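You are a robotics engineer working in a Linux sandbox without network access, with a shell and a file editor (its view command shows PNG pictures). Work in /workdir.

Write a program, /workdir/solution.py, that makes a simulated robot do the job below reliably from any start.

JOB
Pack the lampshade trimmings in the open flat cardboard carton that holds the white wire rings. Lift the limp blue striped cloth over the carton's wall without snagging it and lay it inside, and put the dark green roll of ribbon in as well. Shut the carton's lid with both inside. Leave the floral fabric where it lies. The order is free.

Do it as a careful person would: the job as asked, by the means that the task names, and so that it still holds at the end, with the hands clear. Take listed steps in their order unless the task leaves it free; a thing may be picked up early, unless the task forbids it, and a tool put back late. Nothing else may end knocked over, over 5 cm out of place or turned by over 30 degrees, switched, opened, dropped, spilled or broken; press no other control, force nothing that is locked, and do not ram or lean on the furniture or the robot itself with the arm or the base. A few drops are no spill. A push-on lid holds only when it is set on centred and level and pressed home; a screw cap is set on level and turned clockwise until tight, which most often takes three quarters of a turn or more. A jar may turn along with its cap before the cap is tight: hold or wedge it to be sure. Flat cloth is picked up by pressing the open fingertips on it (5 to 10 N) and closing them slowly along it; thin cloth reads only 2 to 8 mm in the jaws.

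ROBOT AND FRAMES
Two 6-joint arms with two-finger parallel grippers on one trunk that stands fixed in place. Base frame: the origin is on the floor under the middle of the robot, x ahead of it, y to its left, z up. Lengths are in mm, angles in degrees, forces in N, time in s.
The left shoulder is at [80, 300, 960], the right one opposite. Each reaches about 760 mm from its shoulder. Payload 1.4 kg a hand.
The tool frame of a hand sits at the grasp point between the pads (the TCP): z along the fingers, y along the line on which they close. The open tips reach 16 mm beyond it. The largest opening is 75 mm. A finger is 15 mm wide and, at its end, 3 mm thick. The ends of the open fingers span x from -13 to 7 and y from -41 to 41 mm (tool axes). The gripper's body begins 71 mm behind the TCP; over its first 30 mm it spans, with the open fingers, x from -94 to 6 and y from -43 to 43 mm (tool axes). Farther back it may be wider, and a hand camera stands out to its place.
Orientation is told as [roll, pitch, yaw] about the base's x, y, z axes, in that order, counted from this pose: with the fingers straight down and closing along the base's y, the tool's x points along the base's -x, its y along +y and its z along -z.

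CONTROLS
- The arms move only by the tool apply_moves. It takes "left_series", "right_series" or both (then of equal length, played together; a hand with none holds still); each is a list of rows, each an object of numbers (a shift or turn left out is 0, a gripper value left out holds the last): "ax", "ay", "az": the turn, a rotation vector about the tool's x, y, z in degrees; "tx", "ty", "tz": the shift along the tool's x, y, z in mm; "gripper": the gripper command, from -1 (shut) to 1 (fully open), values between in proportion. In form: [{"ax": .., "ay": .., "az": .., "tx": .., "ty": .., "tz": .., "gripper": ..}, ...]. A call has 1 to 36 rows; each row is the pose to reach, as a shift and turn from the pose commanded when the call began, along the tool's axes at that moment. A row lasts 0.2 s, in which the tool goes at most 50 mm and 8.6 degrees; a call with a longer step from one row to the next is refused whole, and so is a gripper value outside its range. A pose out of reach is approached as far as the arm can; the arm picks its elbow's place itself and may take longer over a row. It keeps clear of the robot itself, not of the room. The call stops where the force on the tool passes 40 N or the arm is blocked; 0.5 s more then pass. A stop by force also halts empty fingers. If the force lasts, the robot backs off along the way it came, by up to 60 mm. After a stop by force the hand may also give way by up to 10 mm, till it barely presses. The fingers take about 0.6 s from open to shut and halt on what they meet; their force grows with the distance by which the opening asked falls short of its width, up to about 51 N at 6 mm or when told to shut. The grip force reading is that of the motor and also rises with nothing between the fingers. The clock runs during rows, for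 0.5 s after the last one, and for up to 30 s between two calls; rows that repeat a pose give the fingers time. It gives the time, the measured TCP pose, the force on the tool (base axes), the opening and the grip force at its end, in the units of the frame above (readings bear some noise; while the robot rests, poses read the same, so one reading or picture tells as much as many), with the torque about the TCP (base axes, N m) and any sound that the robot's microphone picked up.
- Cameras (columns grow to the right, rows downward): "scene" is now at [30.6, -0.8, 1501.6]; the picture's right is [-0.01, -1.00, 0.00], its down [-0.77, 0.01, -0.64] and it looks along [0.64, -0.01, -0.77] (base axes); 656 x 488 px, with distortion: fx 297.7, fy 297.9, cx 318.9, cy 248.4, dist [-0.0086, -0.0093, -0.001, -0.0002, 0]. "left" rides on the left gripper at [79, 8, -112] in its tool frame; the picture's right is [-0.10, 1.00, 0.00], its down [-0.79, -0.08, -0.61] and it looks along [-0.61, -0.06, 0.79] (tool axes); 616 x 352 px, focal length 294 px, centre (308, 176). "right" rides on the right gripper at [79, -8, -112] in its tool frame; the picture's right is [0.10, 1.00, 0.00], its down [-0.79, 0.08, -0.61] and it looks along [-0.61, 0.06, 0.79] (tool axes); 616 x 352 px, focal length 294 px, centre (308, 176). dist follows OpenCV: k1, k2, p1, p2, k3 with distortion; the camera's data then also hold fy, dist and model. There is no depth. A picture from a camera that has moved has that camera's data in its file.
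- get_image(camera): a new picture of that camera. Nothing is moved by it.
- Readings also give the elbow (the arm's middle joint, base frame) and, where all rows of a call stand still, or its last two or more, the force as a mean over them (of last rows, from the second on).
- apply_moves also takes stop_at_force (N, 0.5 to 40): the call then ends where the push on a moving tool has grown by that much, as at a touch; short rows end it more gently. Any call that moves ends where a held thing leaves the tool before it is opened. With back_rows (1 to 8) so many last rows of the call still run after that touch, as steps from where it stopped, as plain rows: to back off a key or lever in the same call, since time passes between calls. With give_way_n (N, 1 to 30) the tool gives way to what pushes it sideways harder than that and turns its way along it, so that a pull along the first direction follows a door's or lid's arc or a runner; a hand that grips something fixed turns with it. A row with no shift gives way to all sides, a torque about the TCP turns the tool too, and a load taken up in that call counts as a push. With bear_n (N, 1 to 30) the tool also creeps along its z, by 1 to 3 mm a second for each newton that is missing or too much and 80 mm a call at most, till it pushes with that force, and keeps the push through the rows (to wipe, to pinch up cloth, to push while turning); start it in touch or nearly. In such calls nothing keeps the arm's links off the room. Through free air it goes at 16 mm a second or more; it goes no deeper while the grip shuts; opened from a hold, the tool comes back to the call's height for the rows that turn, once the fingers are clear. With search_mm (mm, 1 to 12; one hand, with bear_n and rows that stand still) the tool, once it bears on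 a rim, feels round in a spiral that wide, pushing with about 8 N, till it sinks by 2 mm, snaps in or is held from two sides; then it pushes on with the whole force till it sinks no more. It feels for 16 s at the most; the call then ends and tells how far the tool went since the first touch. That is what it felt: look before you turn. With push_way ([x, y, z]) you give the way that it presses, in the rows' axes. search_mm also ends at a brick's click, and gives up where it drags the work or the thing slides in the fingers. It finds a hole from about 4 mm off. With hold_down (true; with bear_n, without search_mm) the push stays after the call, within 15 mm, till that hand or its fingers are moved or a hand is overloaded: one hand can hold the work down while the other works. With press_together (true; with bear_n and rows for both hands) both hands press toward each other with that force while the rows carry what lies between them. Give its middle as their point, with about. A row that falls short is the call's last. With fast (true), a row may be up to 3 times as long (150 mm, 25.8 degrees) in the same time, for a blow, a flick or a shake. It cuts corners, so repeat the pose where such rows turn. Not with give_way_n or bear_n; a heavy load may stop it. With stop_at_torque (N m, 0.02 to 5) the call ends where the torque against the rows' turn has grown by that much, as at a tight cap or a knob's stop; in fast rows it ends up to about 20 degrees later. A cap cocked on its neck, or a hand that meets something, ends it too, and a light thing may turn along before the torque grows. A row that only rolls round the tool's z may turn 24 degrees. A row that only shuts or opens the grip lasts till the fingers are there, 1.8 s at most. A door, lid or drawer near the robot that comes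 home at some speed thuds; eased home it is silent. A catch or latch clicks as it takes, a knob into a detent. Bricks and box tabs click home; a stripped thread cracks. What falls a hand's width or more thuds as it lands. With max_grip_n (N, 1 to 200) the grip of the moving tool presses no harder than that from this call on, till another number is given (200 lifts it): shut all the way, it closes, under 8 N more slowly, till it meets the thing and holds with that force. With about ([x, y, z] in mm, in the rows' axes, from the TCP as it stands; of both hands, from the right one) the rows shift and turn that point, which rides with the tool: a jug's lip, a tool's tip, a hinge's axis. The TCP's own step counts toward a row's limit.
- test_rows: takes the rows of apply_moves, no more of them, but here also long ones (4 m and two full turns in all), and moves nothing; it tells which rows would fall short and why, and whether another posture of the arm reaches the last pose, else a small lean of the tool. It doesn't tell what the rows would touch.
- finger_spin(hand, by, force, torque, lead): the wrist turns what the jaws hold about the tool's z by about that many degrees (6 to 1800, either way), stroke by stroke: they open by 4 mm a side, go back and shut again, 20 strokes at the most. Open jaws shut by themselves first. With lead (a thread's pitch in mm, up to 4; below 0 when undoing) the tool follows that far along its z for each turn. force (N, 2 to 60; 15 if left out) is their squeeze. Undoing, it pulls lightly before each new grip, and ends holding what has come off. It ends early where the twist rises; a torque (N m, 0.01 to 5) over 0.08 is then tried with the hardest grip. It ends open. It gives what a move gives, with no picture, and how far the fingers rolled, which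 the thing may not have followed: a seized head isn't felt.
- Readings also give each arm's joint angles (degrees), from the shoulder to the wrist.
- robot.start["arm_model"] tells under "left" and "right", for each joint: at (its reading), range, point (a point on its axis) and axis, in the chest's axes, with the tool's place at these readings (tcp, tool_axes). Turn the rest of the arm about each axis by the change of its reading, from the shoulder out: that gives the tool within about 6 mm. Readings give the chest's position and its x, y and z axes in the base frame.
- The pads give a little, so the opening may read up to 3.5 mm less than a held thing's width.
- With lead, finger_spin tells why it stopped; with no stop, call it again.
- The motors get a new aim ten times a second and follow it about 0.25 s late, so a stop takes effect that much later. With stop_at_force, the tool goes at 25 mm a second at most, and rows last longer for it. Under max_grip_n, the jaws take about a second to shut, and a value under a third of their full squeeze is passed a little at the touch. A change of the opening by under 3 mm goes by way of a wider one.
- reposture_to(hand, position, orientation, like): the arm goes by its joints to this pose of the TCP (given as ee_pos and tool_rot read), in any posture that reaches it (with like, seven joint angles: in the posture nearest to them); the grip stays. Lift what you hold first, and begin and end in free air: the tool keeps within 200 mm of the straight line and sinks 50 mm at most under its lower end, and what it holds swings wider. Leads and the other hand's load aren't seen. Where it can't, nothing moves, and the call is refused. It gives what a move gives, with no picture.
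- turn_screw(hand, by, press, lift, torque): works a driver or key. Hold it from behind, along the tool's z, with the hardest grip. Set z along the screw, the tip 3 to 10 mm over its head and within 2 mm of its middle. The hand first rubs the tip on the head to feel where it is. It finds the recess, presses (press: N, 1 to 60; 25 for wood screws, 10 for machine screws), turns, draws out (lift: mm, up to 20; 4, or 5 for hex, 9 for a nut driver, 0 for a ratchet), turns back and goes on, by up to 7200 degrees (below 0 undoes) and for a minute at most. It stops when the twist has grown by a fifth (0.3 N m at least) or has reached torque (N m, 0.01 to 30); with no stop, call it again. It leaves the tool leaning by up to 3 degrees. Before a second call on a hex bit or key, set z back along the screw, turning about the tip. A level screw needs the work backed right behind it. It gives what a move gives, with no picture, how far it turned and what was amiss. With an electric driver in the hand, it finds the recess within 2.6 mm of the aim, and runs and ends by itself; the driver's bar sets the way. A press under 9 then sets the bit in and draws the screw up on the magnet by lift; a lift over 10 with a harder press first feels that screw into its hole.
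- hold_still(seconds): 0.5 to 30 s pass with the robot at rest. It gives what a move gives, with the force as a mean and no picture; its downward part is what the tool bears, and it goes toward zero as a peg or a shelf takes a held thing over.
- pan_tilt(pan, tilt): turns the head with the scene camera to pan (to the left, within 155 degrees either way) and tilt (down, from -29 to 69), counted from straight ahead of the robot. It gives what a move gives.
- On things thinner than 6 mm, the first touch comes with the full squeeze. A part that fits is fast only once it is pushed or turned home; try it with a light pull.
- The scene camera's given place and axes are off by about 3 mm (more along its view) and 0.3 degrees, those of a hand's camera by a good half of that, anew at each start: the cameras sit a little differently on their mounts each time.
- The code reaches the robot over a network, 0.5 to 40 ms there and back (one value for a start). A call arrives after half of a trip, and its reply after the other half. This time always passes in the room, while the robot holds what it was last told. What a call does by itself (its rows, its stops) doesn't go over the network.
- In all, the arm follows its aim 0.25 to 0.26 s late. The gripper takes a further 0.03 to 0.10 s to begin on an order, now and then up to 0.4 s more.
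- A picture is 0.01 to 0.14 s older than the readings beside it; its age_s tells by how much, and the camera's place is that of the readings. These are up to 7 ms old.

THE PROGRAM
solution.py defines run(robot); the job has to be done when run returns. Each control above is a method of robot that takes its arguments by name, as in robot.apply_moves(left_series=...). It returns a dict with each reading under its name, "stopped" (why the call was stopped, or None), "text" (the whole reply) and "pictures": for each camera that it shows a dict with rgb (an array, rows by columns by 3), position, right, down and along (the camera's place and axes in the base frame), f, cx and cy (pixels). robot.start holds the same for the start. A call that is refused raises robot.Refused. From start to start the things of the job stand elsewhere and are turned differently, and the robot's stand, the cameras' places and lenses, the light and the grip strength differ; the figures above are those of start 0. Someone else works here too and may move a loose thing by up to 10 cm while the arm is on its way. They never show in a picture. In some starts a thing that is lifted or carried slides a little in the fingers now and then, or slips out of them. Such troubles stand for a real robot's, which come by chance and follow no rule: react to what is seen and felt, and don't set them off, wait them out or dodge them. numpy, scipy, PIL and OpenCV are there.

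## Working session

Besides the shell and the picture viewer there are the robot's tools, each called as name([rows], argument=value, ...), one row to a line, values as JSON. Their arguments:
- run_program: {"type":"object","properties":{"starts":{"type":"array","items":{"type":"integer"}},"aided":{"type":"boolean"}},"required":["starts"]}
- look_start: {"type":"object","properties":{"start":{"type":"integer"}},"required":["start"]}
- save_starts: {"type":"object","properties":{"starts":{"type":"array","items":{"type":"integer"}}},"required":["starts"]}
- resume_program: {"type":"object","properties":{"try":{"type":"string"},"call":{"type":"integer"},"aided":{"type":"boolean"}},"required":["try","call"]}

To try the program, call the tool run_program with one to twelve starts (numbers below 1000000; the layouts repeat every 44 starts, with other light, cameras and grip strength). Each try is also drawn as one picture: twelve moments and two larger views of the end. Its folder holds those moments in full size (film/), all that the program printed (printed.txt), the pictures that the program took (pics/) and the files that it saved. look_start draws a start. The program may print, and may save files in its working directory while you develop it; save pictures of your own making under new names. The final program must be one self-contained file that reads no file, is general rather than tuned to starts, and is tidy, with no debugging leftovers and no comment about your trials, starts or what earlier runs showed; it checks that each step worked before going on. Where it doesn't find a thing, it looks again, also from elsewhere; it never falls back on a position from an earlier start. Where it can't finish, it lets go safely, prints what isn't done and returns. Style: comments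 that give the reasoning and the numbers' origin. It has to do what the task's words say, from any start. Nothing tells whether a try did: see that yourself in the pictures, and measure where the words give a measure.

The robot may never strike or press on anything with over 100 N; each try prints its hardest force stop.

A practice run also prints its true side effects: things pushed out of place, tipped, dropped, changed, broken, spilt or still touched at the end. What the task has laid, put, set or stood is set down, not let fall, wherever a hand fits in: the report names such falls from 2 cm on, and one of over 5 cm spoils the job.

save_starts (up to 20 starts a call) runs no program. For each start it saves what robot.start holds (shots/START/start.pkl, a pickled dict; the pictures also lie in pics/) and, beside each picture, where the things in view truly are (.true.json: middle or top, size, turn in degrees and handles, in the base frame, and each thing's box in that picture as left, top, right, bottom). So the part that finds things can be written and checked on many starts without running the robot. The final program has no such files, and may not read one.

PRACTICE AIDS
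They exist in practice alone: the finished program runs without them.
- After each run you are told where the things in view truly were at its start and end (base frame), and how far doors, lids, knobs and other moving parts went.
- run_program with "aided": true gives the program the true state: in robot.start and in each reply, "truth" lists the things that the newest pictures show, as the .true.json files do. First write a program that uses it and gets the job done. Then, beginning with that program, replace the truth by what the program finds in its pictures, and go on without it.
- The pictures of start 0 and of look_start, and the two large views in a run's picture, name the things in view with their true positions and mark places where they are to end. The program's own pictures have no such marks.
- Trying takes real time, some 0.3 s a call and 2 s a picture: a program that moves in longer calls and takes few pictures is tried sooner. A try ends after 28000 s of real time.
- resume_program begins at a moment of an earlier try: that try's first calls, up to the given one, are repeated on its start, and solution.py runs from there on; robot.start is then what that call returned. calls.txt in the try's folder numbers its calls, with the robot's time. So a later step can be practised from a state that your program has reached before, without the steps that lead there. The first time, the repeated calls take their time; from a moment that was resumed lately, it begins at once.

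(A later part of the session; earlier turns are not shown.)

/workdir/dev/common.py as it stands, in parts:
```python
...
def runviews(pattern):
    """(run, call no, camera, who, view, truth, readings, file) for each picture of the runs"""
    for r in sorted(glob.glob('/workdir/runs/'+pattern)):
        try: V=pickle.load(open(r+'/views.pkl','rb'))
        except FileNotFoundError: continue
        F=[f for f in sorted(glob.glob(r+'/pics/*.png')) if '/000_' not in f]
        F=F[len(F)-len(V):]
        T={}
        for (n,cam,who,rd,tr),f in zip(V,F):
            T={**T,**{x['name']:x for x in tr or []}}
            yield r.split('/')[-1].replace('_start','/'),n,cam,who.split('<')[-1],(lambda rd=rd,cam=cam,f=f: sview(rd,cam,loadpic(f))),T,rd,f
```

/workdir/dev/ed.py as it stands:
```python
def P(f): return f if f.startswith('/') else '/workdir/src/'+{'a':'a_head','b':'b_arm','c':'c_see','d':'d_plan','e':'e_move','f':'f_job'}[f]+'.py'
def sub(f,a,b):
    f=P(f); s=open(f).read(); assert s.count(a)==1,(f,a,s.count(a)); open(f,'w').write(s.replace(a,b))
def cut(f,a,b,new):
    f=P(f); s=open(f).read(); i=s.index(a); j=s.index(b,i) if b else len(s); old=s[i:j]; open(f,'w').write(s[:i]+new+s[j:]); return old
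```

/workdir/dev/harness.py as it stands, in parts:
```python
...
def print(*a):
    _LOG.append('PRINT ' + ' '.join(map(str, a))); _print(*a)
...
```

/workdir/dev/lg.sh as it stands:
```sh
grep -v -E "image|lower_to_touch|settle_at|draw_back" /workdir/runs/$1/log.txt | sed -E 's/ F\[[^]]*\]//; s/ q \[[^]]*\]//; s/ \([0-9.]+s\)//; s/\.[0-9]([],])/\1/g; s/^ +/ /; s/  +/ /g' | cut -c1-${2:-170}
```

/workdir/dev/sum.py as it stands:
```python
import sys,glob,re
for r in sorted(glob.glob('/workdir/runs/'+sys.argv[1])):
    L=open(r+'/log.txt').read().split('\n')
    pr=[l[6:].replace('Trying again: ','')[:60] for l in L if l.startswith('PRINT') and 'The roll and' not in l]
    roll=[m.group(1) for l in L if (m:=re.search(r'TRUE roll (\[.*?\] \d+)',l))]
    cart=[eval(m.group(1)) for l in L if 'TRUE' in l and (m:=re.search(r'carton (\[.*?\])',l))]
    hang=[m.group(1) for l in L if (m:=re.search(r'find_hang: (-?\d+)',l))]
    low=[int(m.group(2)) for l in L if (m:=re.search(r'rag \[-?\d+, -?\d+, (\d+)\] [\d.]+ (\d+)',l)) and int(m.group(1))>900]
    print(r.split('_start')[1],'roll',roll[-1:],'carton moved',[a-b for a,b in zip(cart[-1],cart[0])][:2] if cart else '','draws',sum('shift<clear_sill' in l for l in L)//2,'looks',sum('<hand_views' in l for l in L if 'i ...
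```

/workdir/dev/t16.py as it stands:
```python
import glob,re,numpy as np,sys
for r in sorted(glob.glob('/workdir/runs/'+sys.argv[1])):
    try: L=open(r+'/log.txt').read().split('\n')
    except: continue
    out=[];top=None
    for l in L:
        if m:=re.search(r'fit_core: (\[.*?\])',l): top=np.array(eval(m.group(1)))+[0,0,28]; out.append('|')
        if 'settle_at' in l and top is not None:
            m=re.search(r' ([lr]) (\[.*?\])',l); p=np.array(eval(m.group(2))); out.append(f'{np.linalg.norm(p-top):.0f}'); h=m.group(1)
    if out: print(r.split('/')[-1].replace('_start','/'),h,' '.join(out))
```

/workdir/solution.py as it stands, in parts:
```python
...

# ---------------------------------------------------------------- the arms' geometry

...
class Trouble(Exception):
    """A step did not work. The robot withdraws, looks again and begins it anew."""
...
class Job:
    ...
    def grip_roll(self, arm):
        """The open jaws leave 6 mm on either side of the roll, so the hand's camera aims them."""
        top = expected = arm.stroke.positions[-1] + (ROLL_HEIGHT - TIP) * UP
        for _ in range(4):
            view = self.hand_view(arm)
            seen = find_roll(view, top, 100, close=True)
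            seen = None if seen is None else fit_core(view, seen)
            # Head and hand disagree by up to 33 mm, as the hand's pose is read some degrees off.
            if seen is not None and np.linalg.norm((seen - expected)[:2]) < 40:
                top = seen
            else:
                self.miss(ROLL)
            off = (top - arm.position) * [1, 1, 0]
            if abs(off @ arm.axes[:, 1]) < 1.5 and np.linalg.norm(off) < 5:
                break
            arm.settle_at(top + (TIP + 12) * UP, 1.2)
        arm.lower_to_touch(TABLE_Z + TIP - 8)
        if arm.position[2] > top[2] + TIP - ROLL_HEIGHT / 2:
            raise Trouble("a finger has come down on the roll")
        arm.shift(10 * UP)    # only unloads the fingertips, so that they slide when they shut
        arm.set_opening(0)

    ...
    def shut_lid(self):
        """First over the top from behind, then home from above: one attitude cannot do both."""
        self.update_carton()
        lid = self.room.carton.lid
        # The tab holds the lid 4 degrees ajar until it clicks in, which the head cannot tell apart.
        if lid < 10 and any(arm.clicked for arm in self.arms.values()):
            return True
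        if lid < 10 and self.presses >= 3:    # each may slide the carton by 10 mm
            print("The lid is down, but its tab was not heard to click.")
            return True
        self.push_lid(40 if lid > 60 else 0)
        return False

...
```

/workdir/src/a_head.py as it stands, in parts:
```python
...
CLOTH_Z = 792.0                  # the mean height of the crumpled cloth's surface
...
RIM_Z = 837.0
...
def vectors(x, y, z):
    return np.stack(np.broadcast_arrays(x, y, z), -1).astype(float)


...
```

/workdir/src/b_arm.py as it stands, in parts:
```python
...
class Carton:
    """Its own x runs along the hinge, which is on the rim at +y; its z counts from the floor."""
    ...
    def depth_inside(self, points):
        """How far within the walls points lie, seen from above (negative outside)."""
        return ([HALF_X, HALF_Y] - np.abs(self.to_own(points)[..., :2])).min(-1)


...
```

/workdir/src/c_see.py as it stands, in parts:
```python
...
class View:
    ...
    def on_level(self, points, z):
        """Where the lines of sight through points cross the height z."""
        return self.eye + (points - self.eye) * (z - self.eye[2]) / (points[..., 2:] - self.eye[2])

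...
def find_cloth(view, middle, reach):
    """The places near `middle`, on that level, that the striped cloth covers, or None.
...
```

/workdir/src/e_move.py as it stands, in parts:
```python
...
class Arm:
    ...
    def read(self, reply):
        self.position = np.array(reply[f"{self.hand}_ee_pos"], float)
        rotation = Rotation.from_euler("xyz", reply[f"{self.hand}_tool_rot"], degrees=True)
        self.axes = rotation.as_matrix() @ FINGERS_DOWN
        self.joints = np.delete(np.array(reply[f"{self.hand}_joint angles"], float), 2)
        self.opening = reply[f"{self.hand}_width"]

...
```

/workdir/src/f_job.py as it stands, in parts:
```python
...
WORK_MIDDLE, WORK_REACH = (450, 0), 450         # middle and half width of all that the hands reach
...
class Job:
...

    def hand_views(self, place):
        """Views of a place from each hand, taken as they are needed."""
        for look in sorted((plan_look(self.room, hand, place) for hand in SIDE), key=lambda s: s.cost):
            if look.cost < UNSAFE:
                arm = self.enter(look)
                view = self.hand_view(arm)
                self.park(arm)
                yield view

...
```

run_program(starts=[73,88,89,90,91,92,93,94], aided=true)

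```text
start 73: the program ran to its end; ended at 150 s after 80 calls; force stops 0; side effects: none; picture: runs/024_start73/film.png
truly, at the start (base frame, mm): ribbon roll middle [317.0, 69.0, 786.0], turned 159.0 degrees; ring carton middle [590.0, -71.0, 798.0], turned -39.0 degrees; striped rag middle [483.0, 204.0, 788.0], its own corners [[428.0, 187.0, 773.0], [434.0, 160.0, 798.0], [543.0, 116.0, 782.0], [440.0, 216.0, 782.0]], 27% lying open; ring carton lid middle [700.0, 62.0, 972.0], turned to 105.1 degrees (shut 0.0, open 120.0); wool pressing mat middle [346.0, 347.0, 766.0], turned -45.0 degrees; floral fabric piece middle [250.0, 387.0, 773.0], its own corners [[28.0, 411.0, 772.0], [278.0, 186.0, 772.0], [451.0, 357.0, 780.0], [203.0, 581.0, 772.0]], 100% lying open; iron rest middle [566.0, 368.0, 779.0], turned 135.0 degrees; wire ring middle [584.0, -69.0, 765.0], turned 141.0 degrees; wire ring middle [599.0, -74.0, 768.0], turned -177.0 degrees; iron dial middle [769.0, 192.0, 807.0], turned to 0.0 degrees (shut 0.0, open 240.0); craft iron middle [758.0, 204.0, 817.0], turned 132.0 degrees; small spray bottle trigger middle [672.0, 614.0, 940.0], turned to -0.0 degrees (shut 0.0, open 20.0); small spray bottle middle [700.0, 601.0, 872.0], turned -25.0 degrees
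truly, at the end (base frame, mm): ribbon roll middle [528.0, -121.0, 783.0], turned 143.0 degrees; ring carton middle [590.0, -71.0, 798.0], turned -39.0 degrees; striped rag middle [622.0, -57.0, 782.0], its own corners [[672.0, -27.0, 764.0], [617.0, 8.0, 764.0], [592.0, -104.0, 766.0], [620.0, 11.0, 766.0]], 23% lying open; ring carton lid middle [587.0, -75.0, 839.0], turned to 0.2 degrees (shut 0.0, open 120.0); floral fabric piece middle [250.0, 387.0, 773.0], its own corners [[28.0, 411.0, 772.0], [278.0, 186.0, 772.0], [452.0, 357.0, 780.0], [203.0, 581.0, 772.0]], 100% lying open; wool pressing mat middle [346.0, 347.0, 766.0], turned -45.0 degrees; iron rest middle [566.0, 368.0, 779.0], turned 135.0 degrees; small spray bottle trigger middle [672.0, 614.0, 940.0], turned to -0.0 degrees (shut 0.0, open 20.0)
truly, parts that move: ring carton lid turns from 0 (shut) to 120 (open) degrees: 105.1 at the start, 0.2 to 105.1 on the way, 0.2 at the end; iron dial turns from 0 (shut) to 240 (open) degrees: 0 at the start, 0 to 0 on the way, 0 at the end; small spray bottle trigger turns from 0 (shut) to 20 (open) degrees: -0 at the start, -0 to -0 on the way, -0 at the end
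The roll and the cloth are in the carton, and its lid is shut.

start 88: the program ran to its end; ended at 161 s after 90 calls; force stops 0; side effects: none; picture: runs/024_start88/film.png
truly, at the start (base frame, mm): ribbon roll middle [307.0, 75.0, 786.0], turned 175.0 degrees; ring carton middle [542.0, -28.0, 798.0], turned 125.0 degrees; striped rag middle [377.0, 240.0, 788.0], its own corners [[322.0, 222.0, 773.0], [328.0, 196.0, 798.0], [437.0, 151.0, 782.0], [334.0, 251.0, 782.0]], 27% lying open; ring carton lid middle [400.0, -128.0, 972.0], turned to 105.1 degrees (shut 0.0, open 120.0); iron rest middle [460.0, 403.0, 779.0], turned 135.0 degrees; wool pressing mat middle [240.0, 382.0, 766.0], turned -45.0 degrees; iron dial middle [664.0, 226.0, 807.0], turned to 0.0 degrees (shut 0.0, open 240.0); craft iron middle [653.0, 239.0, 817.0], turned 132.0 degrees; floral fabric piece middle [144.0, 422.0, 773.0], its own corners [[-78.0, 447.0, 772.0], [172.0, 221.0, 772.0], [345.0, 392.0, 780.0], [97.0, 617.0, 772.0]], 100% lying open; wire ring middle [534.0, -23.0, 768.0], turned -13.0 degrees; wire ring middle [547.0, -32.0, 765.0], turned -55.0 degrees; small spray bottle middle [594.0, 636.0, 872.0], turned -25.0 degrees
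truly, at the end (base frame, mm): ring carton middle [530.0, -16.0, 798.0], turned 124.0 degrees; striped rag middle [525.0, -35.0, 784.0], its own corners [[578.0, -28.0, 764.0], [495.0, 18.0, 774.0], [455.0, -76.0, 767.0], [536.0, 12.0, 797.0]], 23% lying open; ring carton lid middle [534.0, -13.0, 838.0], turned to -0.0 degrees (shut 0.0, open 120.0); wool pressing mat middle [240.0, 382.0, 766.0], turned -45.0 degrees; floral fabric piece middle [144.0, 422.0, 773.0], its own corners [[-78.0, 447.0, 772.0], [172.0, 221.0, 772.0], [345.0, 392.0, 780.0], [97.0, 617.0, 772.0]], 100% lying open; iron rest middle [460.0, 403.0, 779.0], turned 135.0 degrees; small spray bottle trigger middle [566.0, 649.0, 940.0], turned to -0.0 degrees (shut 0.0, open 20.0); small spray bottle middle [594.0, 636.0, 872.0], turned -25.0 degrees
truly, parts that move: ring carton lid turns from 0 (shut) to 120 (open) degrees: 105.1 at the start, -0 to 105.4 on the way, -0 at the end; iron dial turns from 0 (shut) to 240 (open) degrees: 0 at the start, 0 to 0 on the way, 0 at the end; small spray bottle trigger turns from 0 (shut) to 20 (open) degrees: -0 at the start, -0 to -0 on the way, -0 at the end
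The roll and the cloth are in the carton, and its lid is shut.

start 89: the program ran to its end; ended at 189 s after 97 calls; force stops 0; side effects: none; picture: runs/024_start89/film.png
truly, at the start (base frame, mm): ribbon roll middle [233.0, 122.0, 786.0], turned -103.0 degrees; ring carton middle [544.0, -36.0, 798.0], turned -43.0 degrees; striped rag middle [413.0, 204.0, 788.0], its own corners [[357.0, 187.0, 773.0], [363.0, 160.0, 798.0], [472.0, 116.0, 782.0], [369.0, 216.0, 782.0]], 27% lying open; ring carton lid middle [661.0, 91.0, 972.0], turned to 105.1 degrees (shut 0.0, open 120.0); iron rest middle [495.0, 368.0, 779.0], turned 135.0 degrees; wool pressing mat middle [276.0, 347.0, 766.0], turned -45.0 degrees; floral fabric piece middle [180.0, 387.0, 773.0], its own corners [[-43.0, 411.0, 772.0], [207.0, 186.0, 772.0], [381.0, 357.0, 780.0], [133.0, 581.0, 772.0]], 100% lying open; iron dial middle [699.0, 192.0, 807.0], turned to 0.0 degrees (shut 0.0, open 240.0); craft iron middle [688.0, 204.0, 817.0], turned 132.0 degrees; wire ring middle [538.0, -34.0, 765.0], turned 137.0 degrees; wire ring middle [552.0, -40.0, 768.0], turned 179.0 degrees; small spray bottle middle [629.0, 601.0, 872.0], turned -25.0 degrees
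truly, at the end (base frame, mm): ring carton middle [544.0, -35.0, 798.0], turned -42.0 degrees; striped rag middle [537.0, -39.0, 793.0], its own corners [[601.0, 17.0, 817.0], [518.0, 5.0, 764.0], [547.0, -74.0, 764.0], [506.0, 5.0, 765.0]], 23% lying open; ring carton lid middle [540.0, -39.0, 838.0], turned to -0.0 degrees (shut 0.0, open 120.0); floral fabric piece middle [180.0, 387.0, 773.0], its own corners [[-43.0, 411.0, 772.0], [208.0, 186.0, 772.0], [381.0, 357.0, 780.0], [133.0, 581.0, 772.0]], 100% lying open; wool pressing mat middle [276.0, 347.0, 766.0], turned -45.0 degrees; iron rest middle [495.0, 368.0, 779.0], turned 135.0 degrees; small spray bottle trigger middle [602.0, 614.0, 940.0], turned to -0.0 degrees (shut 0.0, open 20.0); small spray bottle middle [629.0, 601.0, 872.0], turned -25.0 degrees
truly, parts that move: ring carton lid turns from 0 (shut) to 120 (open) degrees: 105.1 at the start, -0 to 105.4 on the way, -0 at the end; iron dial turns from 0 (shut) to 240 (open) degrees: 0 at the start, 0 to 0 on the way, 0 at the end; small spray bottle trigger turns from 0 (shut) to 20 (open) degrees: -0 at the start, -0 to -0 on the way, -0 at the end
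The roll and the cloth are in the carton, and its lid is shut.

start 90: the program ran to its end; ended at 131 s after 76 calls; force stops 0; side effects: none; picture: runs/024_start90/film.png
truly, at the start (base frame, mm): ribbon roll middle [223.0, 127.0, 786.0], turned 126.0 degrees; ring carton middle [556.0, -25.0, 798.0], turned 142.0 degrees; striped rag middle [413.0, 204.0, 788.0], its own corners [[357.0, 187.0, 773.0], [364.0, 160.0, 798.0], [472.0, 116.0, 782.0], [369.0, 216.0, 782.0]], 27% lying open; ring carton lid middle [451.0, -161.0, 972.0], turned to 105.1 degrees (shut 0.0, open 120.0); iron rest middle [495.0, 368.0, 779.0], turned 135.0 degrees; wool pressing mat middle [276.0, 347.0, 766.0], turned -45.0 degrees; floral fabric piece middle [180.0, 387.0, 773.0], its own corners [[-43.0, 411.0, 772.0], [207.0, 186.0, 772.0], [381.0, 357.0, 780.0], [133.0, 581.0, 772.0]], 100% lying open; iron dial middle [699.0, 192.0, 807.0], turned to 0.0 degrees (shut 0.0, open 240.0); craft iron middle [688.0, 204.0, 817.0], turned 132.0 degrees; wire ring middle [548.0, -22.0, 768.0], turned 4.0 degrees; small spray bottle middle [629.0, 601.0, 872.0], turned -25.0 degrees; wire ring middle [563.0, -27.0, 765.0], turned -38.0 degrees
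truly, at the end (base frame, mm): ribbon roll middle [511.0, -15.0, 777.0], turned 125.0 degrees; ring carton middle [557.0, -25.0, 798.0], turned 142.0 degrees; striped rag middle [584.0, -27.0, 788.0], its own corners [[551.0, -43.0, 764.0], [569.0, -95.0, 764.0], [688.0, 6.0, 771.0], [534.0, -52.0, 789.0]], 27% lying open; ring carton lid middle [560.0, -21.0, 838.0], turned to -0.0 degrees (shut 0.0, open 120.0); floral fabric piece middle [180.0, 387.0, 773.0], its own corners [[-43.0, 411.0, 772.0], [208.0, 186.0, 772.0], [381.0, 357.0, 780.0], [132.0, 581.0, 772.0]], 100% lying open; wool pressing mat middle [276.0, 347.0, 766.0], turned -45.0 degrees; iron rest middle [495.0, 368.0, 779.0], turned 135.0 degrees; small spray bottle trigger middle [602.0, 614.0, 940.0], turned to -0.0 degrees (shut 0.0, open 20.0); small spray bottle middle [629.0, 601.0, 872.0], turned -25.0 degrees; stiffener bottle middle [-72.0, 694.0, 844.0], turned -70.0 degrees
truly, parts that move: ring carton lid turns from 0 (shut) to 120 (open) degrees: 105.1 at the start, -0 to 105.1 on the way, -0 at the end; iron dial turns from 0 (shut) to 240 (open) degrees: 0 at the start, 0 to 0 on the way, 0 at the end; small spray bottle trigger turns from 0 (shut) to 20 (open) degrees: -0 at the start, -0 to -0 on the way, -0 at the end
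The roll and the cloth are in the carton, and its lid is shut.

start 91: the program ran to its end; ended at 142 s after 84 calls; force stops 0; side effects: none; picture: runs/024_start91/film.png
truly, at the start (base frame, mm): ribbon roll middle [327.0, 64.0, 786.0], turned -153.0 degrees; ring carton middle [516.0, -49.0, 798.0], turned -45.0 degrees; striped rag middle [413.0, 204.0, 788.0], its own corners [[357.0, 187.0, 773.0], [363.0, 160.0, 798.0], [472.0, 116.0, 782.0], [369.0, 216.0, 782.0]], 27% lying open; ring carton lid middle [638.0, 73.0, 972.0], turned to 105.0 degrees (shut 0.0, open 120.0); iron rest middle [495.0, 368.0, 779.0], turned 135.0 degrees; wool pressing mat middle [276.0, 347.0, 766.0], turned -45.0 degrees; floral fabric piece middle [180.0, 387.0, 773.0], its own corners [[-43.0, 411.0, 772.0], [207.0, 186.0, 772.0], [381.0, 357.0, 780.0], [133.0, 581.0, 772.0]], 100% lying open; iron dial middle [699.0, 192.0, 807.0], turned to 0.0 degrees (shut 0.0, open 240.0); craft iron middle [688.0, 204.0, 817.0], turned 132.0 degrees; wire ring middle [511.0, -47.0, 765.0], turned 135.0 degrees; wire ring middle [522.0, -52.0, 768.0], turned 175.0 degrees; small spray bottle middle [629.0, 601.0, 872.0], turned -25.0 degrees
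truly, at the end (base frame, mm): ribbon roll middle [448.0, -81.0, 782.0], turned 165.0 degrees; ring carton middle [517.0, -51.0, 798.0], turned -45.0 degrees; striped rag middle [523.0, -34.0, 782.0], its own corners [[501.0, 15.0, 764.0], [464.0, -7.0, 775.0], [495.0, -136.0, 765.0], [481.0, 10.0, 784.0]], 26% lying open; ring carton lid middle [514.0, -55.0, 838.0], turned to -0.0 degrees (shut 0.0, open 120.0); floral fabric piece middle [180.0, 387.0, 773.0], its own corners [[-43.0, 411.0, 772.0], [208.0, 186.0, 772.0], [381.0, 357.0, 780.0], [133.0, 581.0, 772.0]], 100% lying open; wool pressing mat middle [276.0, 347.0, 766.0], turned -45.0 degrees; iron rest middle [495.0, 368.0, 779.0], turned 135.0 degrees; small spray bottle trigger middle [602.0, 614.0, 940.0], turned to -0.0 degrees (shut 0.0, open 20.0); small spray bottle middle [629.0, 601.0, 872.0], turned -25.0 degrees; wire ring middle [512.0, -49.0, 765.0], turned 135.0 degrees; wire ring middle [522.0, -54.0, 768.0], turned 175.0 degrees
truly, parts that move: ring carton lid turns from 0 (shut) to 120 (open) degrees: 105 at the start, -0 to 105.1 on the way, -0 at the end; iron dial turns from 0 (shut) to 240 (open) degrees: 0 at the start, 0 to 0 on the way, 0 at the end; small spray bottle trigger turns from 0 (shut) to 20 (open) degrees: -0 at the start, -0 to -0 on the way, -0 at the end
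The roll and the cloth are in the carton, and its lid is shut.

start 92: the program ran to its end; ended at 168 s after 85 calls; force stops 0; side effects: none; picture: runs/024_start92/film.png
truly, at the start (base frame, mm): ribbon roll middle [269.0, 154.0, 786.0], turned -34.0 degrees; ring carton middle [624.0, 49.0, 798.0], turned 44.0 degrees; striped rag middle [448.0, 240.0, 788.0], its own corners [[392.0, 222.0, 773.0], [399.0, 195.0, 798.0], [507.0, 151.0, 782.0], [405.0, 251.0, 782.0]], 27% lying open; ring carton lid middle [504.0, 173.0, 972.0], turned to 105.1 degrees (shut 0.0, open 120.0); wool pressing mat middle [311.0, 382.0, 766.0], turned -45.0 degrees; iron rest middle [530.0, 403.0, 779.0], turned 135.0 degrees; floral fabric piece middle [215.0, 422.0, 773.0], its own corners [[-8.0, 447.0, 772.0], [243.0, 221.0, 772.0], [416.0, 392.0, 780.0], [168.0, 617.0, 772.0]], 100% lying open; iron dial middle [734.0, 227.0, 807.0], turned to 0.0 degrees (shut 0.0, open 240.0); wire ring middle [628.0, 57.0, 768.0], turned -94.0 degrees; craft iron middle [723.0, 240.0, 817.0], turned 132.0 degrees; wire ring middle [622.0, 43.0, 765.0], turned -136.0 degrees; small spray bottle trigger middle [637.0, 649.0, 940.0], turned to -0.0 degrees (shut 0.0, open 20.0); small spray bottle middle [665.0, 636.0, 872.0], turned -25.0 degrees
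truly, at the end (base frame, mm): ring carton middle [624.0, 49.0, 798.0], turned 44.0 degrees; striped rag middle [607.0, -1.0, 787.0], its own corners [[565.0, 1.0, 764.0], [638.0, -59.0, 768.0], [697.0, 61.0, 764.0], [600.0, -60.0, 786.0]], 26% lying open; ring carton lid middle [628.0, 45.0, 838.0], turned to -0.0 degrees (shut 0.0, open 120.0); floral fabric piece middle [215.0, 422.0, 773.0], its own corners [[-8.0, 447.0, 772.0], [243.0, 221.0, 772.0], [416.0, 392.0, 780.0], [168.0, 617.0, 772.0]], 100% lying open; wool pressing mat middle [311.0, 382.0, 766.0], turned -45.0 degrees; iron rest middle [530.0, 403.0, 779.0], turned 135.0 degrees; small spray bottle trigger middle [637.0, 649.0, 940.0], turned to -0.0 degrees (shut 0.0, open 20.0)
truly, parts that move: ring carton lid turns from 0 (shut) to 120 (open) degrees: 105.1 at the start, -0 to 105.1 on the way, -0 at the end; iron dial turns from 0 (shut) to 240 (open) degrees: 0 at the start, 0 to 0 on the way, 0 at the end; small spray bottle trigger turns from 0 (shut) to 20 (open) degrees: -0 at the start, -0 to -0 on the way, -0 at the end
The roll and the cloth are in the carton, and its lid is shut.

start 93: the program ran to its end; ended at 153 s after 91 calls; force stops 0; side effects: none; picture: runs/024_start93/film.png
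truly, at the start (base frame, mm): ribbon roll middle [338.0, 117.0, 786.0], turned 57.0 degrees; ring carton middle [605.0, -100.0, 798.0], turned 133.0 degrees; striped rag middle [483.0, 204.0, 788.0], its own corners [[428.0, 187.0, 773.0], [434.0, 160.0, 798.0], [543.0, 116.0, 782.0], [440.0, 216.0, 782.0]], 27% lying open; ring carton lid middle [480.0, -219.0, 972.0], turned to 105.1 degrees (shut 0.0, open 120.0); wool pressing mat middle [346.0, 347.0, 766.0], turned -45.0 degrees; floral fabric piece middle [250.0, 387.0, 773.0], its own corners [[28.0, 411.0, 772.0], [278.0, 186.0, 772.0], [451.0, 357.0, 780.0], [203.0, 581.0, 772.0]], 100% lying open; iron rest middle [566.0, 368.0, 779.0], turned 135.0 degrees; wire ring middle [597.0, -96.0, 768.0], turned -5.0 degrees; wire ring middle [611.0, -103.0, 765.0], turned -47.0 degrees; iron dial middle [769.0, 192.0, 807.0], turned to 0.0 degrees (shut 0.0, open 240.0); craft iron middle [758.0, 204.0, 817.0], turned 132.0 degrees; small spray bottle trigger middle [672.0, 614.0, 940.0], turned to -0.0 degrees (shut 0.0, open 20.0); small spray bottle middle [700.0, 601.0, 872.0], turned -25.0 degrees
truly, at the end (base frame, mm): ribbon roll middle [552.0, -59.0, 777.0], turned 43.0 degrees; ring carton middle [600.0, -98.0, 798.0], turned 132.0 degrees; striped rag middle [643.0, -88.0, 779.0], its own corners [[698.0, -36.0, 786.0], [635.0, -30.0, 765.0], [588.0, -121.0, 765.0], [675.0, -37.0, 780.0]], 24% lying open; ring carton lid middle [604.0, -94.0, 838.0], turned to -0.0 degrees (shut 0.0, open 120.0); floral fabric piece middle [250.0, 387.0, 773.0], its own corners [[28.0, 411.0, 772.0], [278.0, 186.0, 772.0], [451.0, 357.0, 780.0], [203.0, 581.0, 772.0]], 100% lying open; wool pressing mat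 middle [346.0, 347.0, 766.0], turned -45.0 degrees; iron rest middle [566.0, 368.0, 779.0], turned 135.0 degrees; stiffener bottle middle [-1.0, 694.0, 844.0], turned -70.0 degrees
truly, parts that move: ring carton lid turns from 0 (shut) to 120 (open) degrees: 105.1 at the start, -0 to 105.3 on the way, -0 at the end; iron dial turns from 0 (shut) to 240 (open) degrees: 0 at the start, 0 to 0 on the way, 0 at the end; small spray bottle trigger turns from 0 (shut) to 20 (open) degrees: -0 at the start, -0 to -0 on the way, -0 at the end
The roll and the cloth are in the carton, and its lid is shut.

start 94: the program ran to its end; ended at 175 s after 97 calls; force stops 0; side effects: none; picture: runs/024_start94/film.png
truly, at the start (base frame, mm): ribbon roll middle [349.0, 209.0, 786.0], turned -173.0 degrees; ring carton middle [657.0, 112.0, 798.0], turned 128.0 degrees; striped rag middle [483.0, 346.0, 788.0], its own corners [[428.0, 328.0, 773.0], [434.0, 301.0, 798.0], [543.0, 257.0, 782.0], [440.0, 358.0, 782.0]], 27% lying open; ring carton lid middle [521.0, 6.0, 972.0], turned to 105.1 degrees (shut 0.0, open 120.0); wool pressing mat middle [346.0, 488.0, 766.0], turned -45.0 degrees; iron rest middle [566.0, 509.0, 779.0], turned 135.0 degrees; floral fabric piece middle [250.0, 528.0, 773.0], its own corners [[28.0, 553.0, 772.0], [278.0, 327.0, 772.0], [451.0, 498.0, 780.0], [203.0, 723.0, 772.0]], 100% lying open; wire ring middle [649.0, 117.0, 768.0], turned -10.0 degrees; wire ring middle [662.0, 109.0, 765.0], turned -52.0 degrees; iron dial middle [770.0, 334.0, 807.0], turned to 0.0 degrees (shut 0.0, open 240.0); craft iron middle [758.0, 346.0, 817.0], turned 132.0 degrees
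truly, at the end (base frame, mm): ribbon roll middle [610.0, 144.0, 777.0], turned 146.0 degrees; ring carton middle [656.0, 112.0, 798.0], turned 128.0 degrees; striped rag middle [697.0, 132.0, 785.0], its own corners [[709.0, 144.0, 764.0], [632.0, 130.0, 793.0], [693.0, 27.0, 779.0], [653.0, 168.0, 783.0]], 26% lying open; ring carton lid middle [660.0, 115.0, 838.0], turned to -0.0 degrees (shut 0.0, open 120.0); floral fabric piece middle [250.0, 528.0, 773.0], its own corners [[28.0, 553.0, 772.0], [278.0, 327.0, 772.0], [451.0, 498.0, 780.0], [203.0, 723.0, 772.0]], 100% lying open; wool pressing mat middle [346.0, 488.0, 766.0], turned -45.0 degrees; iron rest middle [566.0, 509.0, 779.0], turned 135.0 degrees
truly, parts that move: ring carton lid turns from 0 (shut) to 120 (open) degrees: 105.1 at the start, 0 to 105.3 on the way, -0 at the end; iron dial turns from 0 (shut) to 240 (open) degrees: 0 at the start, 0 to 0 on the way, 0 at the end; small spray bottle trigger turns from 0 (shut) to 20 (open) degrees: -0 at the start, -0 to -0 on the way, -0 at the end
Trying again: the ribbon roll is no longer where it was
The roll and the cloth are in the carton, and its lid is shut.
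```

```bash
cd /workdir && python3 dev/sum.py '024*'; python3 dev/t16.py '024*'; for r in runs/024*; do echo $r $(grep -A1 -E "set_opening<grip_roll" $r/log.txt | sed -E 's/; rag.*//; s/ F\[[^]]*\]//' | tr -s ' ' | tr '\n' ' '); done; cat runs/024_start89/printed.txt
```

```text
73 roll ['[528, -121, 783] 10'] carton moved [0, 0] draws 0 looks 0 hang ['102'] low 944 click 1 []
88 roll ['[526, 49, 779] 3'] carton moved [-12, 12] draws 1 looks 0 hang ['50'] low 944 click 1 []
89 roll ['[586, 13, 779] 3'] carton moved [0, 1] draws 0 looks 0 hang ['106', '0'] low 950 click 1 []
90 roll ['[511, -15, 777] 0'] carton moved [1, 0] draws 0 looks 0 hang ['95'] low 938 click 1 []
91 roll ['[448, -81, 782] 9'] carton moved [1, -2] draws 0 looks 0 hang ['126'] low 959 click 1 []
92 roll ['[584, 45, 777] 0'] carton moved [0, 0] draws 0 looks 0 hang ['0'] low 926 click 1 []
93 roll ['[552, -59, 777] 0'] carton moved [-5, 2] draws 0 looks 0 hang ['96'] low 923 click 1 []
94 roll ['[610, 144, 777] 0'] carton moved [-1, 0] draws 0 looks 2 hang ['95'] low 948 click 1 ['the ribbon roll is no longer where it was']
024/73 r | 10 3 1 | 3 1 |
024/88 l | 8 4 0 | 1 |
024/89 l |
024/90 l | 2 1 |
024/91 r | 3 1 |
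024/92 r | 7 2 1 |
024/93 l | 11 4 1 | 6 3 | 5 3 1 | 7 2 1
024/94 l | | 9 5 1 |
runs/024_start73 32 t=40.5 set_opening<grip_roll r [303.8, 95.9, 789.5] w 64.3 g 49.9 TRUE roll [317, 70, 786] 0
runs/024_start88 29 t=37.1 set_opening<grip_roll l [305.5, 74.8, 789.6] w 65.0 g 50.3 30 t=39.1 withdraw<pick_up l [304.5, 74.6, 899.8] w 65.0 g 51.6
runs/024_start89 26 t=34.0 set_opening<grip_roll l [235.6, 125.8, 792.9] w 62.3 g 52.9 TRUE roll [234, 123, 786] 0
runs/024_start90 27 t=36.6 set_opening<grip_roll l [219.3, 134.1, 795.4] w 64.7 g 55.1 TRUE roll [221, 126, 787] 0
runs/024_start91 29 t=36.8 set_opening<grip_roll r [322.3, 75.5, 791.2] w 65.0 g 51.1 TRUE roll [328, 64, 787] 0
runs/024_start92 30 t=40.9 set_opening<grip_roll r [266.0, 147.3, 791.4] w 63.2 g 59.1 TRUE roll [268, 154, 786] 0
runs/024_start93 40 t=46.4 set_opening<grip_roll l [334.6, 98.0, 798.7] w 61.9 g 53.1 TRUE roll [336, 115, 786] 0
runs/024_start94 34 t=46.4 set_opening<grip_roll l [409.0, 220.4, 786.2] w 62.4 g 57.2 TRUE roll [409, 220, 786] 0
The roll and the cloth are in the carton, and its lid is shut.
```

```bash
cd /workdir && grep -E "fit_core|settle_at|find_roll" runs/024_start93/log.txt | sed -E 's/ \([0-9.]+s\)//; s/^ +/ /; s/ F\[.*//' | head -22; sh dev/lg.sh 024_start89 150 | grep -E "cloth|plan_pu|set_down|release|bare|withdraw<pick" | head -40
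```

```text
 find_roll: [342.0, 122.0, 801.0]
 find_roll: [352.0, 89.0, 801.0]
 fit_core: [326.7, 109.8, 824.7]
12 t=25.2 shift<settle_at l [331.4, 114.8, 844.6]
13 t=26.3 shift<settle_at l [327.2, 112.0, 849.5]
14 t=27.0 shift<settle_at l [326.9, 110.2, 851.7]
 find_roll: [328.7, 105.8, 824.7]
 fit_core: [330.2, 103.9, 822.2]
16 t=28.3 shift<settle_at l [330.0, 104.5, 855.7]
17 t=29.0 shift<settle_at l [330.0, 104.0, 852.7]
 find_roll: [330.2, 102.9, 822.2]
 fit_core: [324.5, 106.2, 826.0]
19 t=30.3 shift<settle_at l [328.9, 104.1, 852.3]
20 t=31.0 shift<settle_at l [327.6, 104.7, 854.1]
21 t=31.7 shift<settle_at l [323.4, 106.1, 853.1]
 find_roll: [327.5, 104.2, 826.0]
 fit_core: [330.1, 102.5, 821.1]
23 t=33.0 shift<settle_at l [324.4, 105.8, 850.9]
24 t=34.1 shift<settle_at l [328.8, 103.4, 849.7]
25 t=34.8 shift<settle_at l [329.7, 103.5, 849.3]
 find_roll: [558.0, -64.0, 801.0]
 plan_put: left cost 9.6 end [581. 19. 780.] lean 23
 plan_put: left cost 9.7 end [ 515. -101. 779.] lean 21
 plan_put: right cost 4.9 end [570. -94. 780.] lean 17
 plan_put: right cost 6.9 end [501. -88. 779.] lean 5
27 t=35.9 withdraw<pick_up l [233, 130, 901] w 62.3 g 52.9 
31 t=46.9 set_down<pack l [581, 17, 795] w 62.3 g 52.5 
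36 t=50.6 shift<set_down l [584, 15, 788] w 62.3 g 52.3 
37 t=51.3 set_opening<release l [586, 14, 789] w 74.8 g 0.0 
 find_cloth: (1741, 3) mean [412. 222. 792.]
 judge_cloth: [412, 222, 792], False
 plan_put: left cost 4.0 end [528. -36. 796.] lean 25
 find_cloth: (1901, 3) mean [410. 211. 792.]
47 t=70.3 grip_cloth<pick_up l [414, 219, 793] w 74.5 g 0.1 
50 t=83.1 set_opening<grip_cloth l [416, 209, 790] w 3.5 g 53.2 
51 t=86.5 withdraw<pick_up l [410, 219, 1041] w 3.5 g 53.1 
 find_cloth: (1273, 3) mean [431. 260. 962.]
56 t=97.6 set_down<pack l [530, -39, 805] w 3.5 g 52.7 
57 t=98.5 set_opening<release l [530, -39, 803] w 49.9 g 0.1 
 find_cloth: (2651, 3) mean [511. -51. 792.]
 judge_cloth: [510, -52, 792], False
 plan_put: left cost 4.0 end [528. -36. 796.] lean 25
 plan_put: right cost 2.8 end [527. -39. 796.] lean 19
 find_cloth: (1392, 3) mean [529. -47. 792.]
65 t=116.2 grip_cloth<pick_up r [513, -50, 788] w 75.1 g 0.0 
69 t=125.5 set_opening<grip_cloth r [513, -45, 783] w 7.0 g 15.4 
70 t=128.9 withdraw<pick_up r [509, -52, 1039] w 6.7 g 14.1 
 find_cloth: None
75 t=137.6 set_down<pack r [528, -37, 805] w 6.1 g 10.9 
76 t=139.1 set_opening<release r [527, -37, 801] w 50.2 g 0.1 
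 find_cloth: (1850, 3) mean [535. -26. 792.]
 judge_cloth: [534, -26, 792], True
PRINT The roll and the cloth are in the carton, and its lid is shut.
```

```bash
cd /workdir/dev && cat > t17.py <<'EOF'
from common import *
ims=[]
for run,n,cam,who,mk,T,rd,f in runviews('024_start89'):
    if n>57 and who in('locate','pick_up','grip_cloth'):
        print(n,cam,who,T['striped rag'])
        im=cv2.imread(f)
        ims.append(cv2.resize(im[60:300,230:480],None,fx=2,fy=2,interpolation=cv2.INTER_CUBIC) if cam=='scene' else cv2.resize(im,(500,480)))
cv2.imwrite('z.jpg',np.vstack([np.hstack(ims[:2]),np.hstack(ims[2:4])]))
EOF
python3 t17.py | cut -c1-420
```

```text
61 scene locate {'name': 'striped rag', 'centre': [524.0, -48.0, 785.0], 'corners': [[597.0, -31.0, 778.0], [508.0, 13.0, 779.0], [479.0, -125.0, 773.0], [494.0, -143.0, 778.0]], 'top_z': 819.0, 'own_corners': [[561.0, -9.0, 789.0], [486.0, 1.0, 764.0], [479.0, -125.0, 773.0], [477.0, 8.0, 764.0]], 'lies_open': 0.25}
64 right grip_cloth {'name': 'striped rag', 'centre': [524.0, -48.0, 785.0], 'corners': [[597.0, -31.0, 778.0], [508.0, 13.0, 779.0], [479.0, -125.0, 773.0], [494.0, -143.0, 778.0]], 'top_z': 819.0, 'own_corners': [[561.0, -9.0, 789.0], [486.0, 1.0, 764.0], [479.0, -125.0, 773.0], [477.0, 8.0, 764.0]], 'lies_open': 0.25}
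71 scene pick_up {'name': 'striped rag', 'centre': [522.0, -48.0, 1037.0], 'corners': [[585.0, -17.0, 1059.0], [505.0, -11.0, 1010.0], [478.0, -98.0, 1003.0], [535.0, -94.0, 995.0]], 'top_z': 1082.0, 'own_corners': [[585.0, -17.0, 1059.0], [513.0, -13.0, 1016.0], [536.0, -84.0, 974.0], [505.0, -11.0, 1010.0]], 'lies_open': 0.16}
80 scene locate {'name': 'striped rag', 'centre': [537.0, -38.0, 793.0], 'corners': [[599.0, 16.0, 817.0], [505.0, 6.0, 765.0], [498.0, -92.0, 764.0], [546.0, -101.0, 787.0]], 'top_z': 832.0, 'own_corners': [[599.0, 16.0, 817.0], [518.0, 6.0, 764.0], [546.0, -73.0, 764.0], [505.0, 6.0, 765.0]], 'lies_open': 0.23}
```

View /workdir/dev/z.jpg

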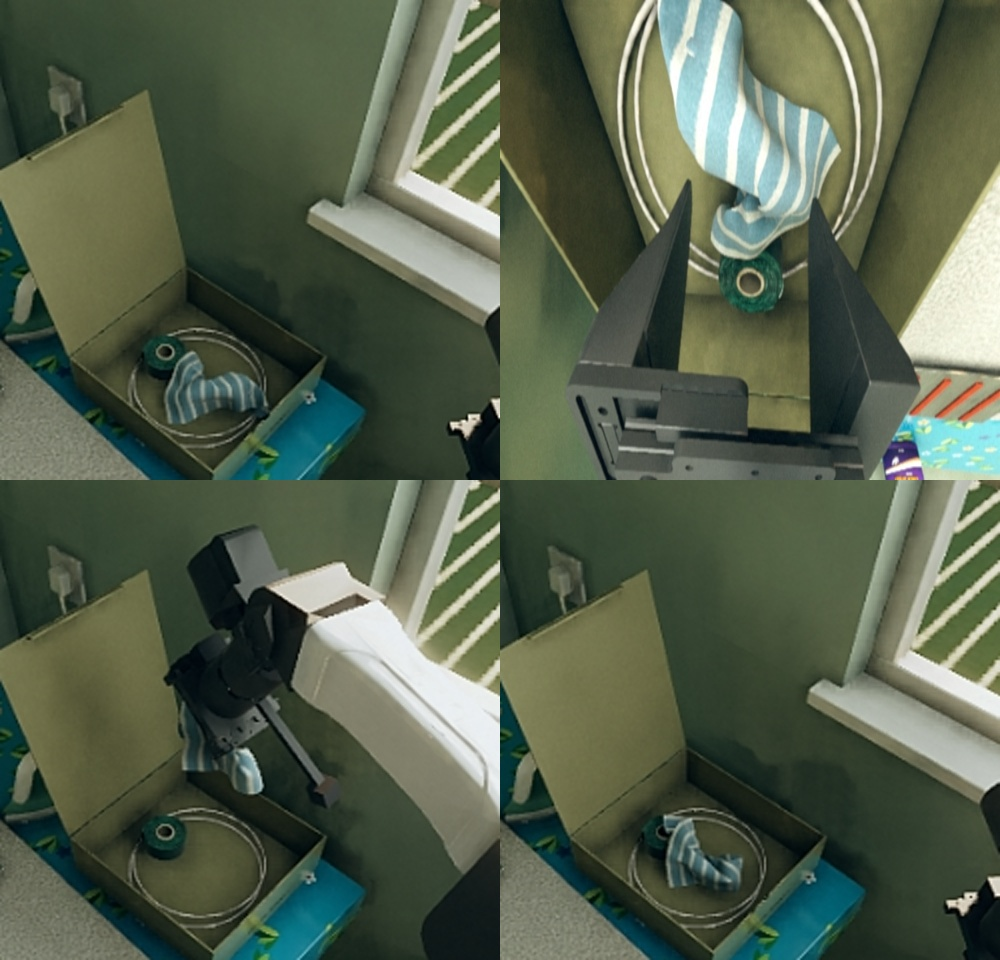

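```bash
cd /workdir/dev && cat > t18.py <<'EOF'
from common import *
rows=[]
for pat in ('01[3-9]*','024*'):
  for run,n,cam,who,mk,T,rd,f in runviews(pat):
    if who not in('locate','hand_views') or 'ring carton' not in T: continue
    c=T['ring carton']; rag=T['striped rag']
    yaw=[v for k,v in c.items() if k in('turn','yaw','turned')][0]
    C=Carton(*c['centre'][:2],yaw,105)
    if C.depth_inside(np.array(rag['centre']))<-40: continue
    import re
    L=open('/workdir/runs/'+run.replace('/','_start')+'/log.txt').read().split(f'\n{n} image')[0]
    m=re.findall(r'carton (-?\d+) (-?\d+) yaw (-?[\d.]+) lid',L)[-1]; C2=Carton(*map(float,m),105)
    v=mk(); p=find_cloth(v,vectors(*WORK_MIDDLE,CLOTH_Z),WORK_REACH)
    if p is None: continue
    d=C2.depth_inside(v.on_level(p,RIM_Z))
    rows.append((round(np.percentile(d,2)),round(np.percentile(d,5)),run,n,cam,'true',round(C.depth_inside(np.array(rag['corners']+rag['own_corners'])).min()),rag['top_z']))
for r in sorted(rows)[:26]: print(r)
print(len(rows))
EOF
python3 t18.py
```

```text
(-80, -74, '018/63', 99, 'scene', 'true', -66, 847.0)
(-73, -69, '019/63', 94, 'scene', 'true', -72, 846.0)
(-66, -62, '019/87', 97, 'scene', 'true', -45, 853.0)
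(-65, -60, '019/87', 95, 'scene', 'true', -45, 853.0)
(-64, -58, '019/87', 93, 'scene', 'true', -45, 853.0)
(-63, -55, '019/47', 71, 'scene', 'true', -69, 849.0)
(-60, -58, '019/87', 128, 'scene', 'true', -68, 885.0)
(-60, -58, '019/87', 132, 'scene', 'true', -68, 885.0)
(-59, -57, '019/87', 130, 'scene', 'true', -68, 885.0)
(-53, -49, '019/47', 55, 'scene', 'true', -59, 848.0)
(-47, -44, '018/47', 98, 'scene', 'true', -40, 850.0)
(-47, -43, '018/58', 100, 'scene', 'true', -47, 849.0)
(-47, -43, '018/58', 104, 'scene', 'true', -47, 849.0)
(-47, -42, '018/58', 112, 'scene', 'true', -47, 849.0)
(-47, -42, '018/58', 114, 'scene', 'true', -47, 849.0)
(-47, -41, '018/58', 102, 'scene', 'true', -47, 849.0)
(-47, -41, '018/58', 106, 'scene', 'true', -47, 849.0)
(-46, -42, '018/47', 110, 'scene', 'true', -42, 850.0)
(-46, -41, '018/58', 98, 'scene', 'true', -47, 849.0)
(-46, -41, '018/58', 108, 'scene', 'true', -47, 849.0)
(-45, -41, '018/58', 110, 'scene', 'true', -47, 849.0)
(-43, -39, '018/47', 122, 'scene', 'true', -41, 851.0)
(-41, -38, '018/47', 74, 'scene', 'true', -40, 850.0)
(-41, -38, '018/47', 86, 'scene', 'true', -40, 850.0)
(-40, -36, '018/47', 139, 'scene', 'true', -36, 848.0)
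(-39, -36, '018/47', 62, 'scene', 'true', -39, 850.0)
73
```

```bash
cd /workdir/dev && sed -i 's/sorted(rows)\[:26\]/sorted(rows)[26:48]/' t18.py && python3 t18.py
```

```text
(-39, -35, '018/47', 55, 'scene', 'true', -39, 851.0)
(-8, 3, '024/89', 61, 'scene', 'true', 22, 819.0)
(9, 12, '024/92', 67, 'scene', 'true', 16, 823.0)
(14, 18, '013/53', 64, 'scene', 'true', 54, 823.0)
(17, 22, '018/47', 158, 'scene', 'true', 28, 833.0)
(25, 34, '015/58', 64, 'scene', 'true', 54, 822.0)
(27, 34, '014/46', 64, 'scene', 'true', 30, 819.0)
(28, 35, '019/47', 89, 'scene', 'true', 40, 827.0)
(30, 36, '014/54', 66, 'scene', 'true', 19, 819.0)
(30, 36, '024/94', 77, 'left', 'true', 26, 822.0)
(30, 38, '017/81', 67, 'scene', 'true', 34, 816.0)
(35, 42, '018/63', 119, 'scene', 'true', 42, 817.0)
(42, 48, '017/73', 73, 'scene', 'true', 54, 820.0)
(45, 56, '017/85', 62, 'scene', 'true', 44, 812.0)
(46, 49, '017/82', 61, 'scene', 'true', 32, 822.0)
(47, 51, '024/91', 65, 'scene', 'true', 55, 814.0)
(48, 51, '024/89', 80, 'scene', 'true', 60, 832.0)
(48, 54, '024/73', 66, 'scene', 'true', 49, 812.0)
(49, 53, '017/70', 62, 'scene', 'true', 45, 813.0)
(49, 55, '015/61', 70, 'scene', 'true', 28, 813.0)
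(49, 58, '013/84', 60, 'scene', 'true', 38, 825.0)
(50, 55, '013/75', 94, 'scene', 'true', 38, 811.0)
73
```

```bash
cd /workdir/dev && cat > e7.py <<'EOF'
from ed import *
sub('f',"# Head and hand disagree by up to 33 mm, as the hand's pose is read some degrees off.","# A wrist that is read 6 degrees off makes 25 mm at the fingertips; the head adds 8 mm.")
sub('f','''            print("The lid is down, but its tab was not heard to click.")
            return True
''','''            raise Trouble("the lid is down, but its tab has not clicked in")
''')
EOF
python3 e7.py; cd ..; cat src/*.py > solution.py; python3 -m py_compile solution.py; python3 -m pyflakes solution.py 2>&1 | head; python3 -m pycodestyle --max-line-length=120 solution.py 2>&1 | head; awk 'length>116{print FILENAME": "FNR": "length}' solution.py; python3 - <<'EOF'
import ast,re,collections
s=open('/workdir/solution.py').read()
t=ast.parse(s)
names=collections.Counter(re.findall(r'[A-Za-z_]\w*',re.sub(r'#.*','',s)))
defs=set()
for n in ast.walk(t):
    if isinstance(n,(ast.FunctionDef,ast.ClassDef)): defs.add(n.name)
    if isinstance(n,ast.Name) and isinstance(n.ctx,ast.Store): defs.add(n.id)
    if isinstance(n,ast.Attribute) and isinstance(n.ctx,ast.Store): defs.add(n.attr)
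    if isinstance(n,ast.alias): defs.add(n.asname or n.name)
print('once:',[d for d in defs if names[d]<2])
for f in ast.walk(t):
    if isinstance(f,ast.FunctionDef):
        st={n.id for n in ast.walk(f) if isinstance(n,ast.Name) and isinstance(n.ctx,ast.Store)}|{a.arg for a in f.args.args}
        ld={n.id for n in ast.walk(f) if isinstance(n,ast.Name) and isinstance(n.ctx,ast.Load)}
        if st-ld-{'_','self'}: print(f.name,st-ld-{'_','self'})
print([ (m.start(),len(m.group())) for m in re.finditer(r'\n{4,}',s)], repr(s[-30:]))
L=s.split('\n')
for i,l in enumerate(L):
    if l.startswith('# ------'): print(i+1,[x=='' for x in L[i-3:i]],l[-25:])
print(len(L)); print([ (i+1,l.strip()) for i,l in enumerate(L) if re.search(r'truth|open\(|trial|earlier|\bruns? |start \d',l) ])
EOF
```

```text
python3.13: No module named pyflakes
python3.13: No module named pycodestyle
once: []
[] 'arton, and its lid is shut.")\n'
68 [False, True, True] ------ the arms' geometry
161 [False, True, True] -------------- the carton
207 [False, True, True] ------------------ seeing
560 [False, True, True] ---------------- planning
866 [False, True, True] ------------------ moving
970 [False, True, True] ----------------- the job
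1363
[(165, '"""Its own x runs along the hinge, which is on the rim at +y; its z counts from the floor."""'), (194, '"""The window sill beside the table. It runs from its far corner back past the robot."""'), (344, '"""For each direction in the picture: how clearly (0 to 1) an edge or a line runs that way."""'), (405, 'run = look_up(view, view.free, points + bits, poses)[1] - pixels'), (443, 'trials = pose + (nudges * step * [1, 1, 0.4] if step else nudges[:1])'), (445, 'rating = np.array([rate(maps, trials, a, 12) for a in angles])'), (447, 'pose, angle = trials[j], angles[i]'), (635, 'trials = rng.uniform(low, high, (4 * size, len(low)))'), (636, 'trials[0] = (low + high) / 2'), (638, 'costs = cost(trials)'), (639, 'best = trials[np.argsort(costs)[:size // 6]]'), (641, 'trials = np.clip(np.vstack([best, rng.choice(best[:6], size) + 0.8 * spread]), low, high)'), (666, '"""A run of tool poses for one hand. It begins in free air and ends at the work."""'), (677, '"""`poses` turns rows of numbers into runs of poses, and `cost` rates numbers and poses."""')]
```

```bash
cd /workdir && sed -i 's/\btrials\b/guesses/g' src/*.py && cat src/*.py > solution.py && python3 -m py_compile solution.py && md5sum solution.py
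```

```text
4cfd9eeb7c16fbb20d3e9036fd19912f  solution.py
```

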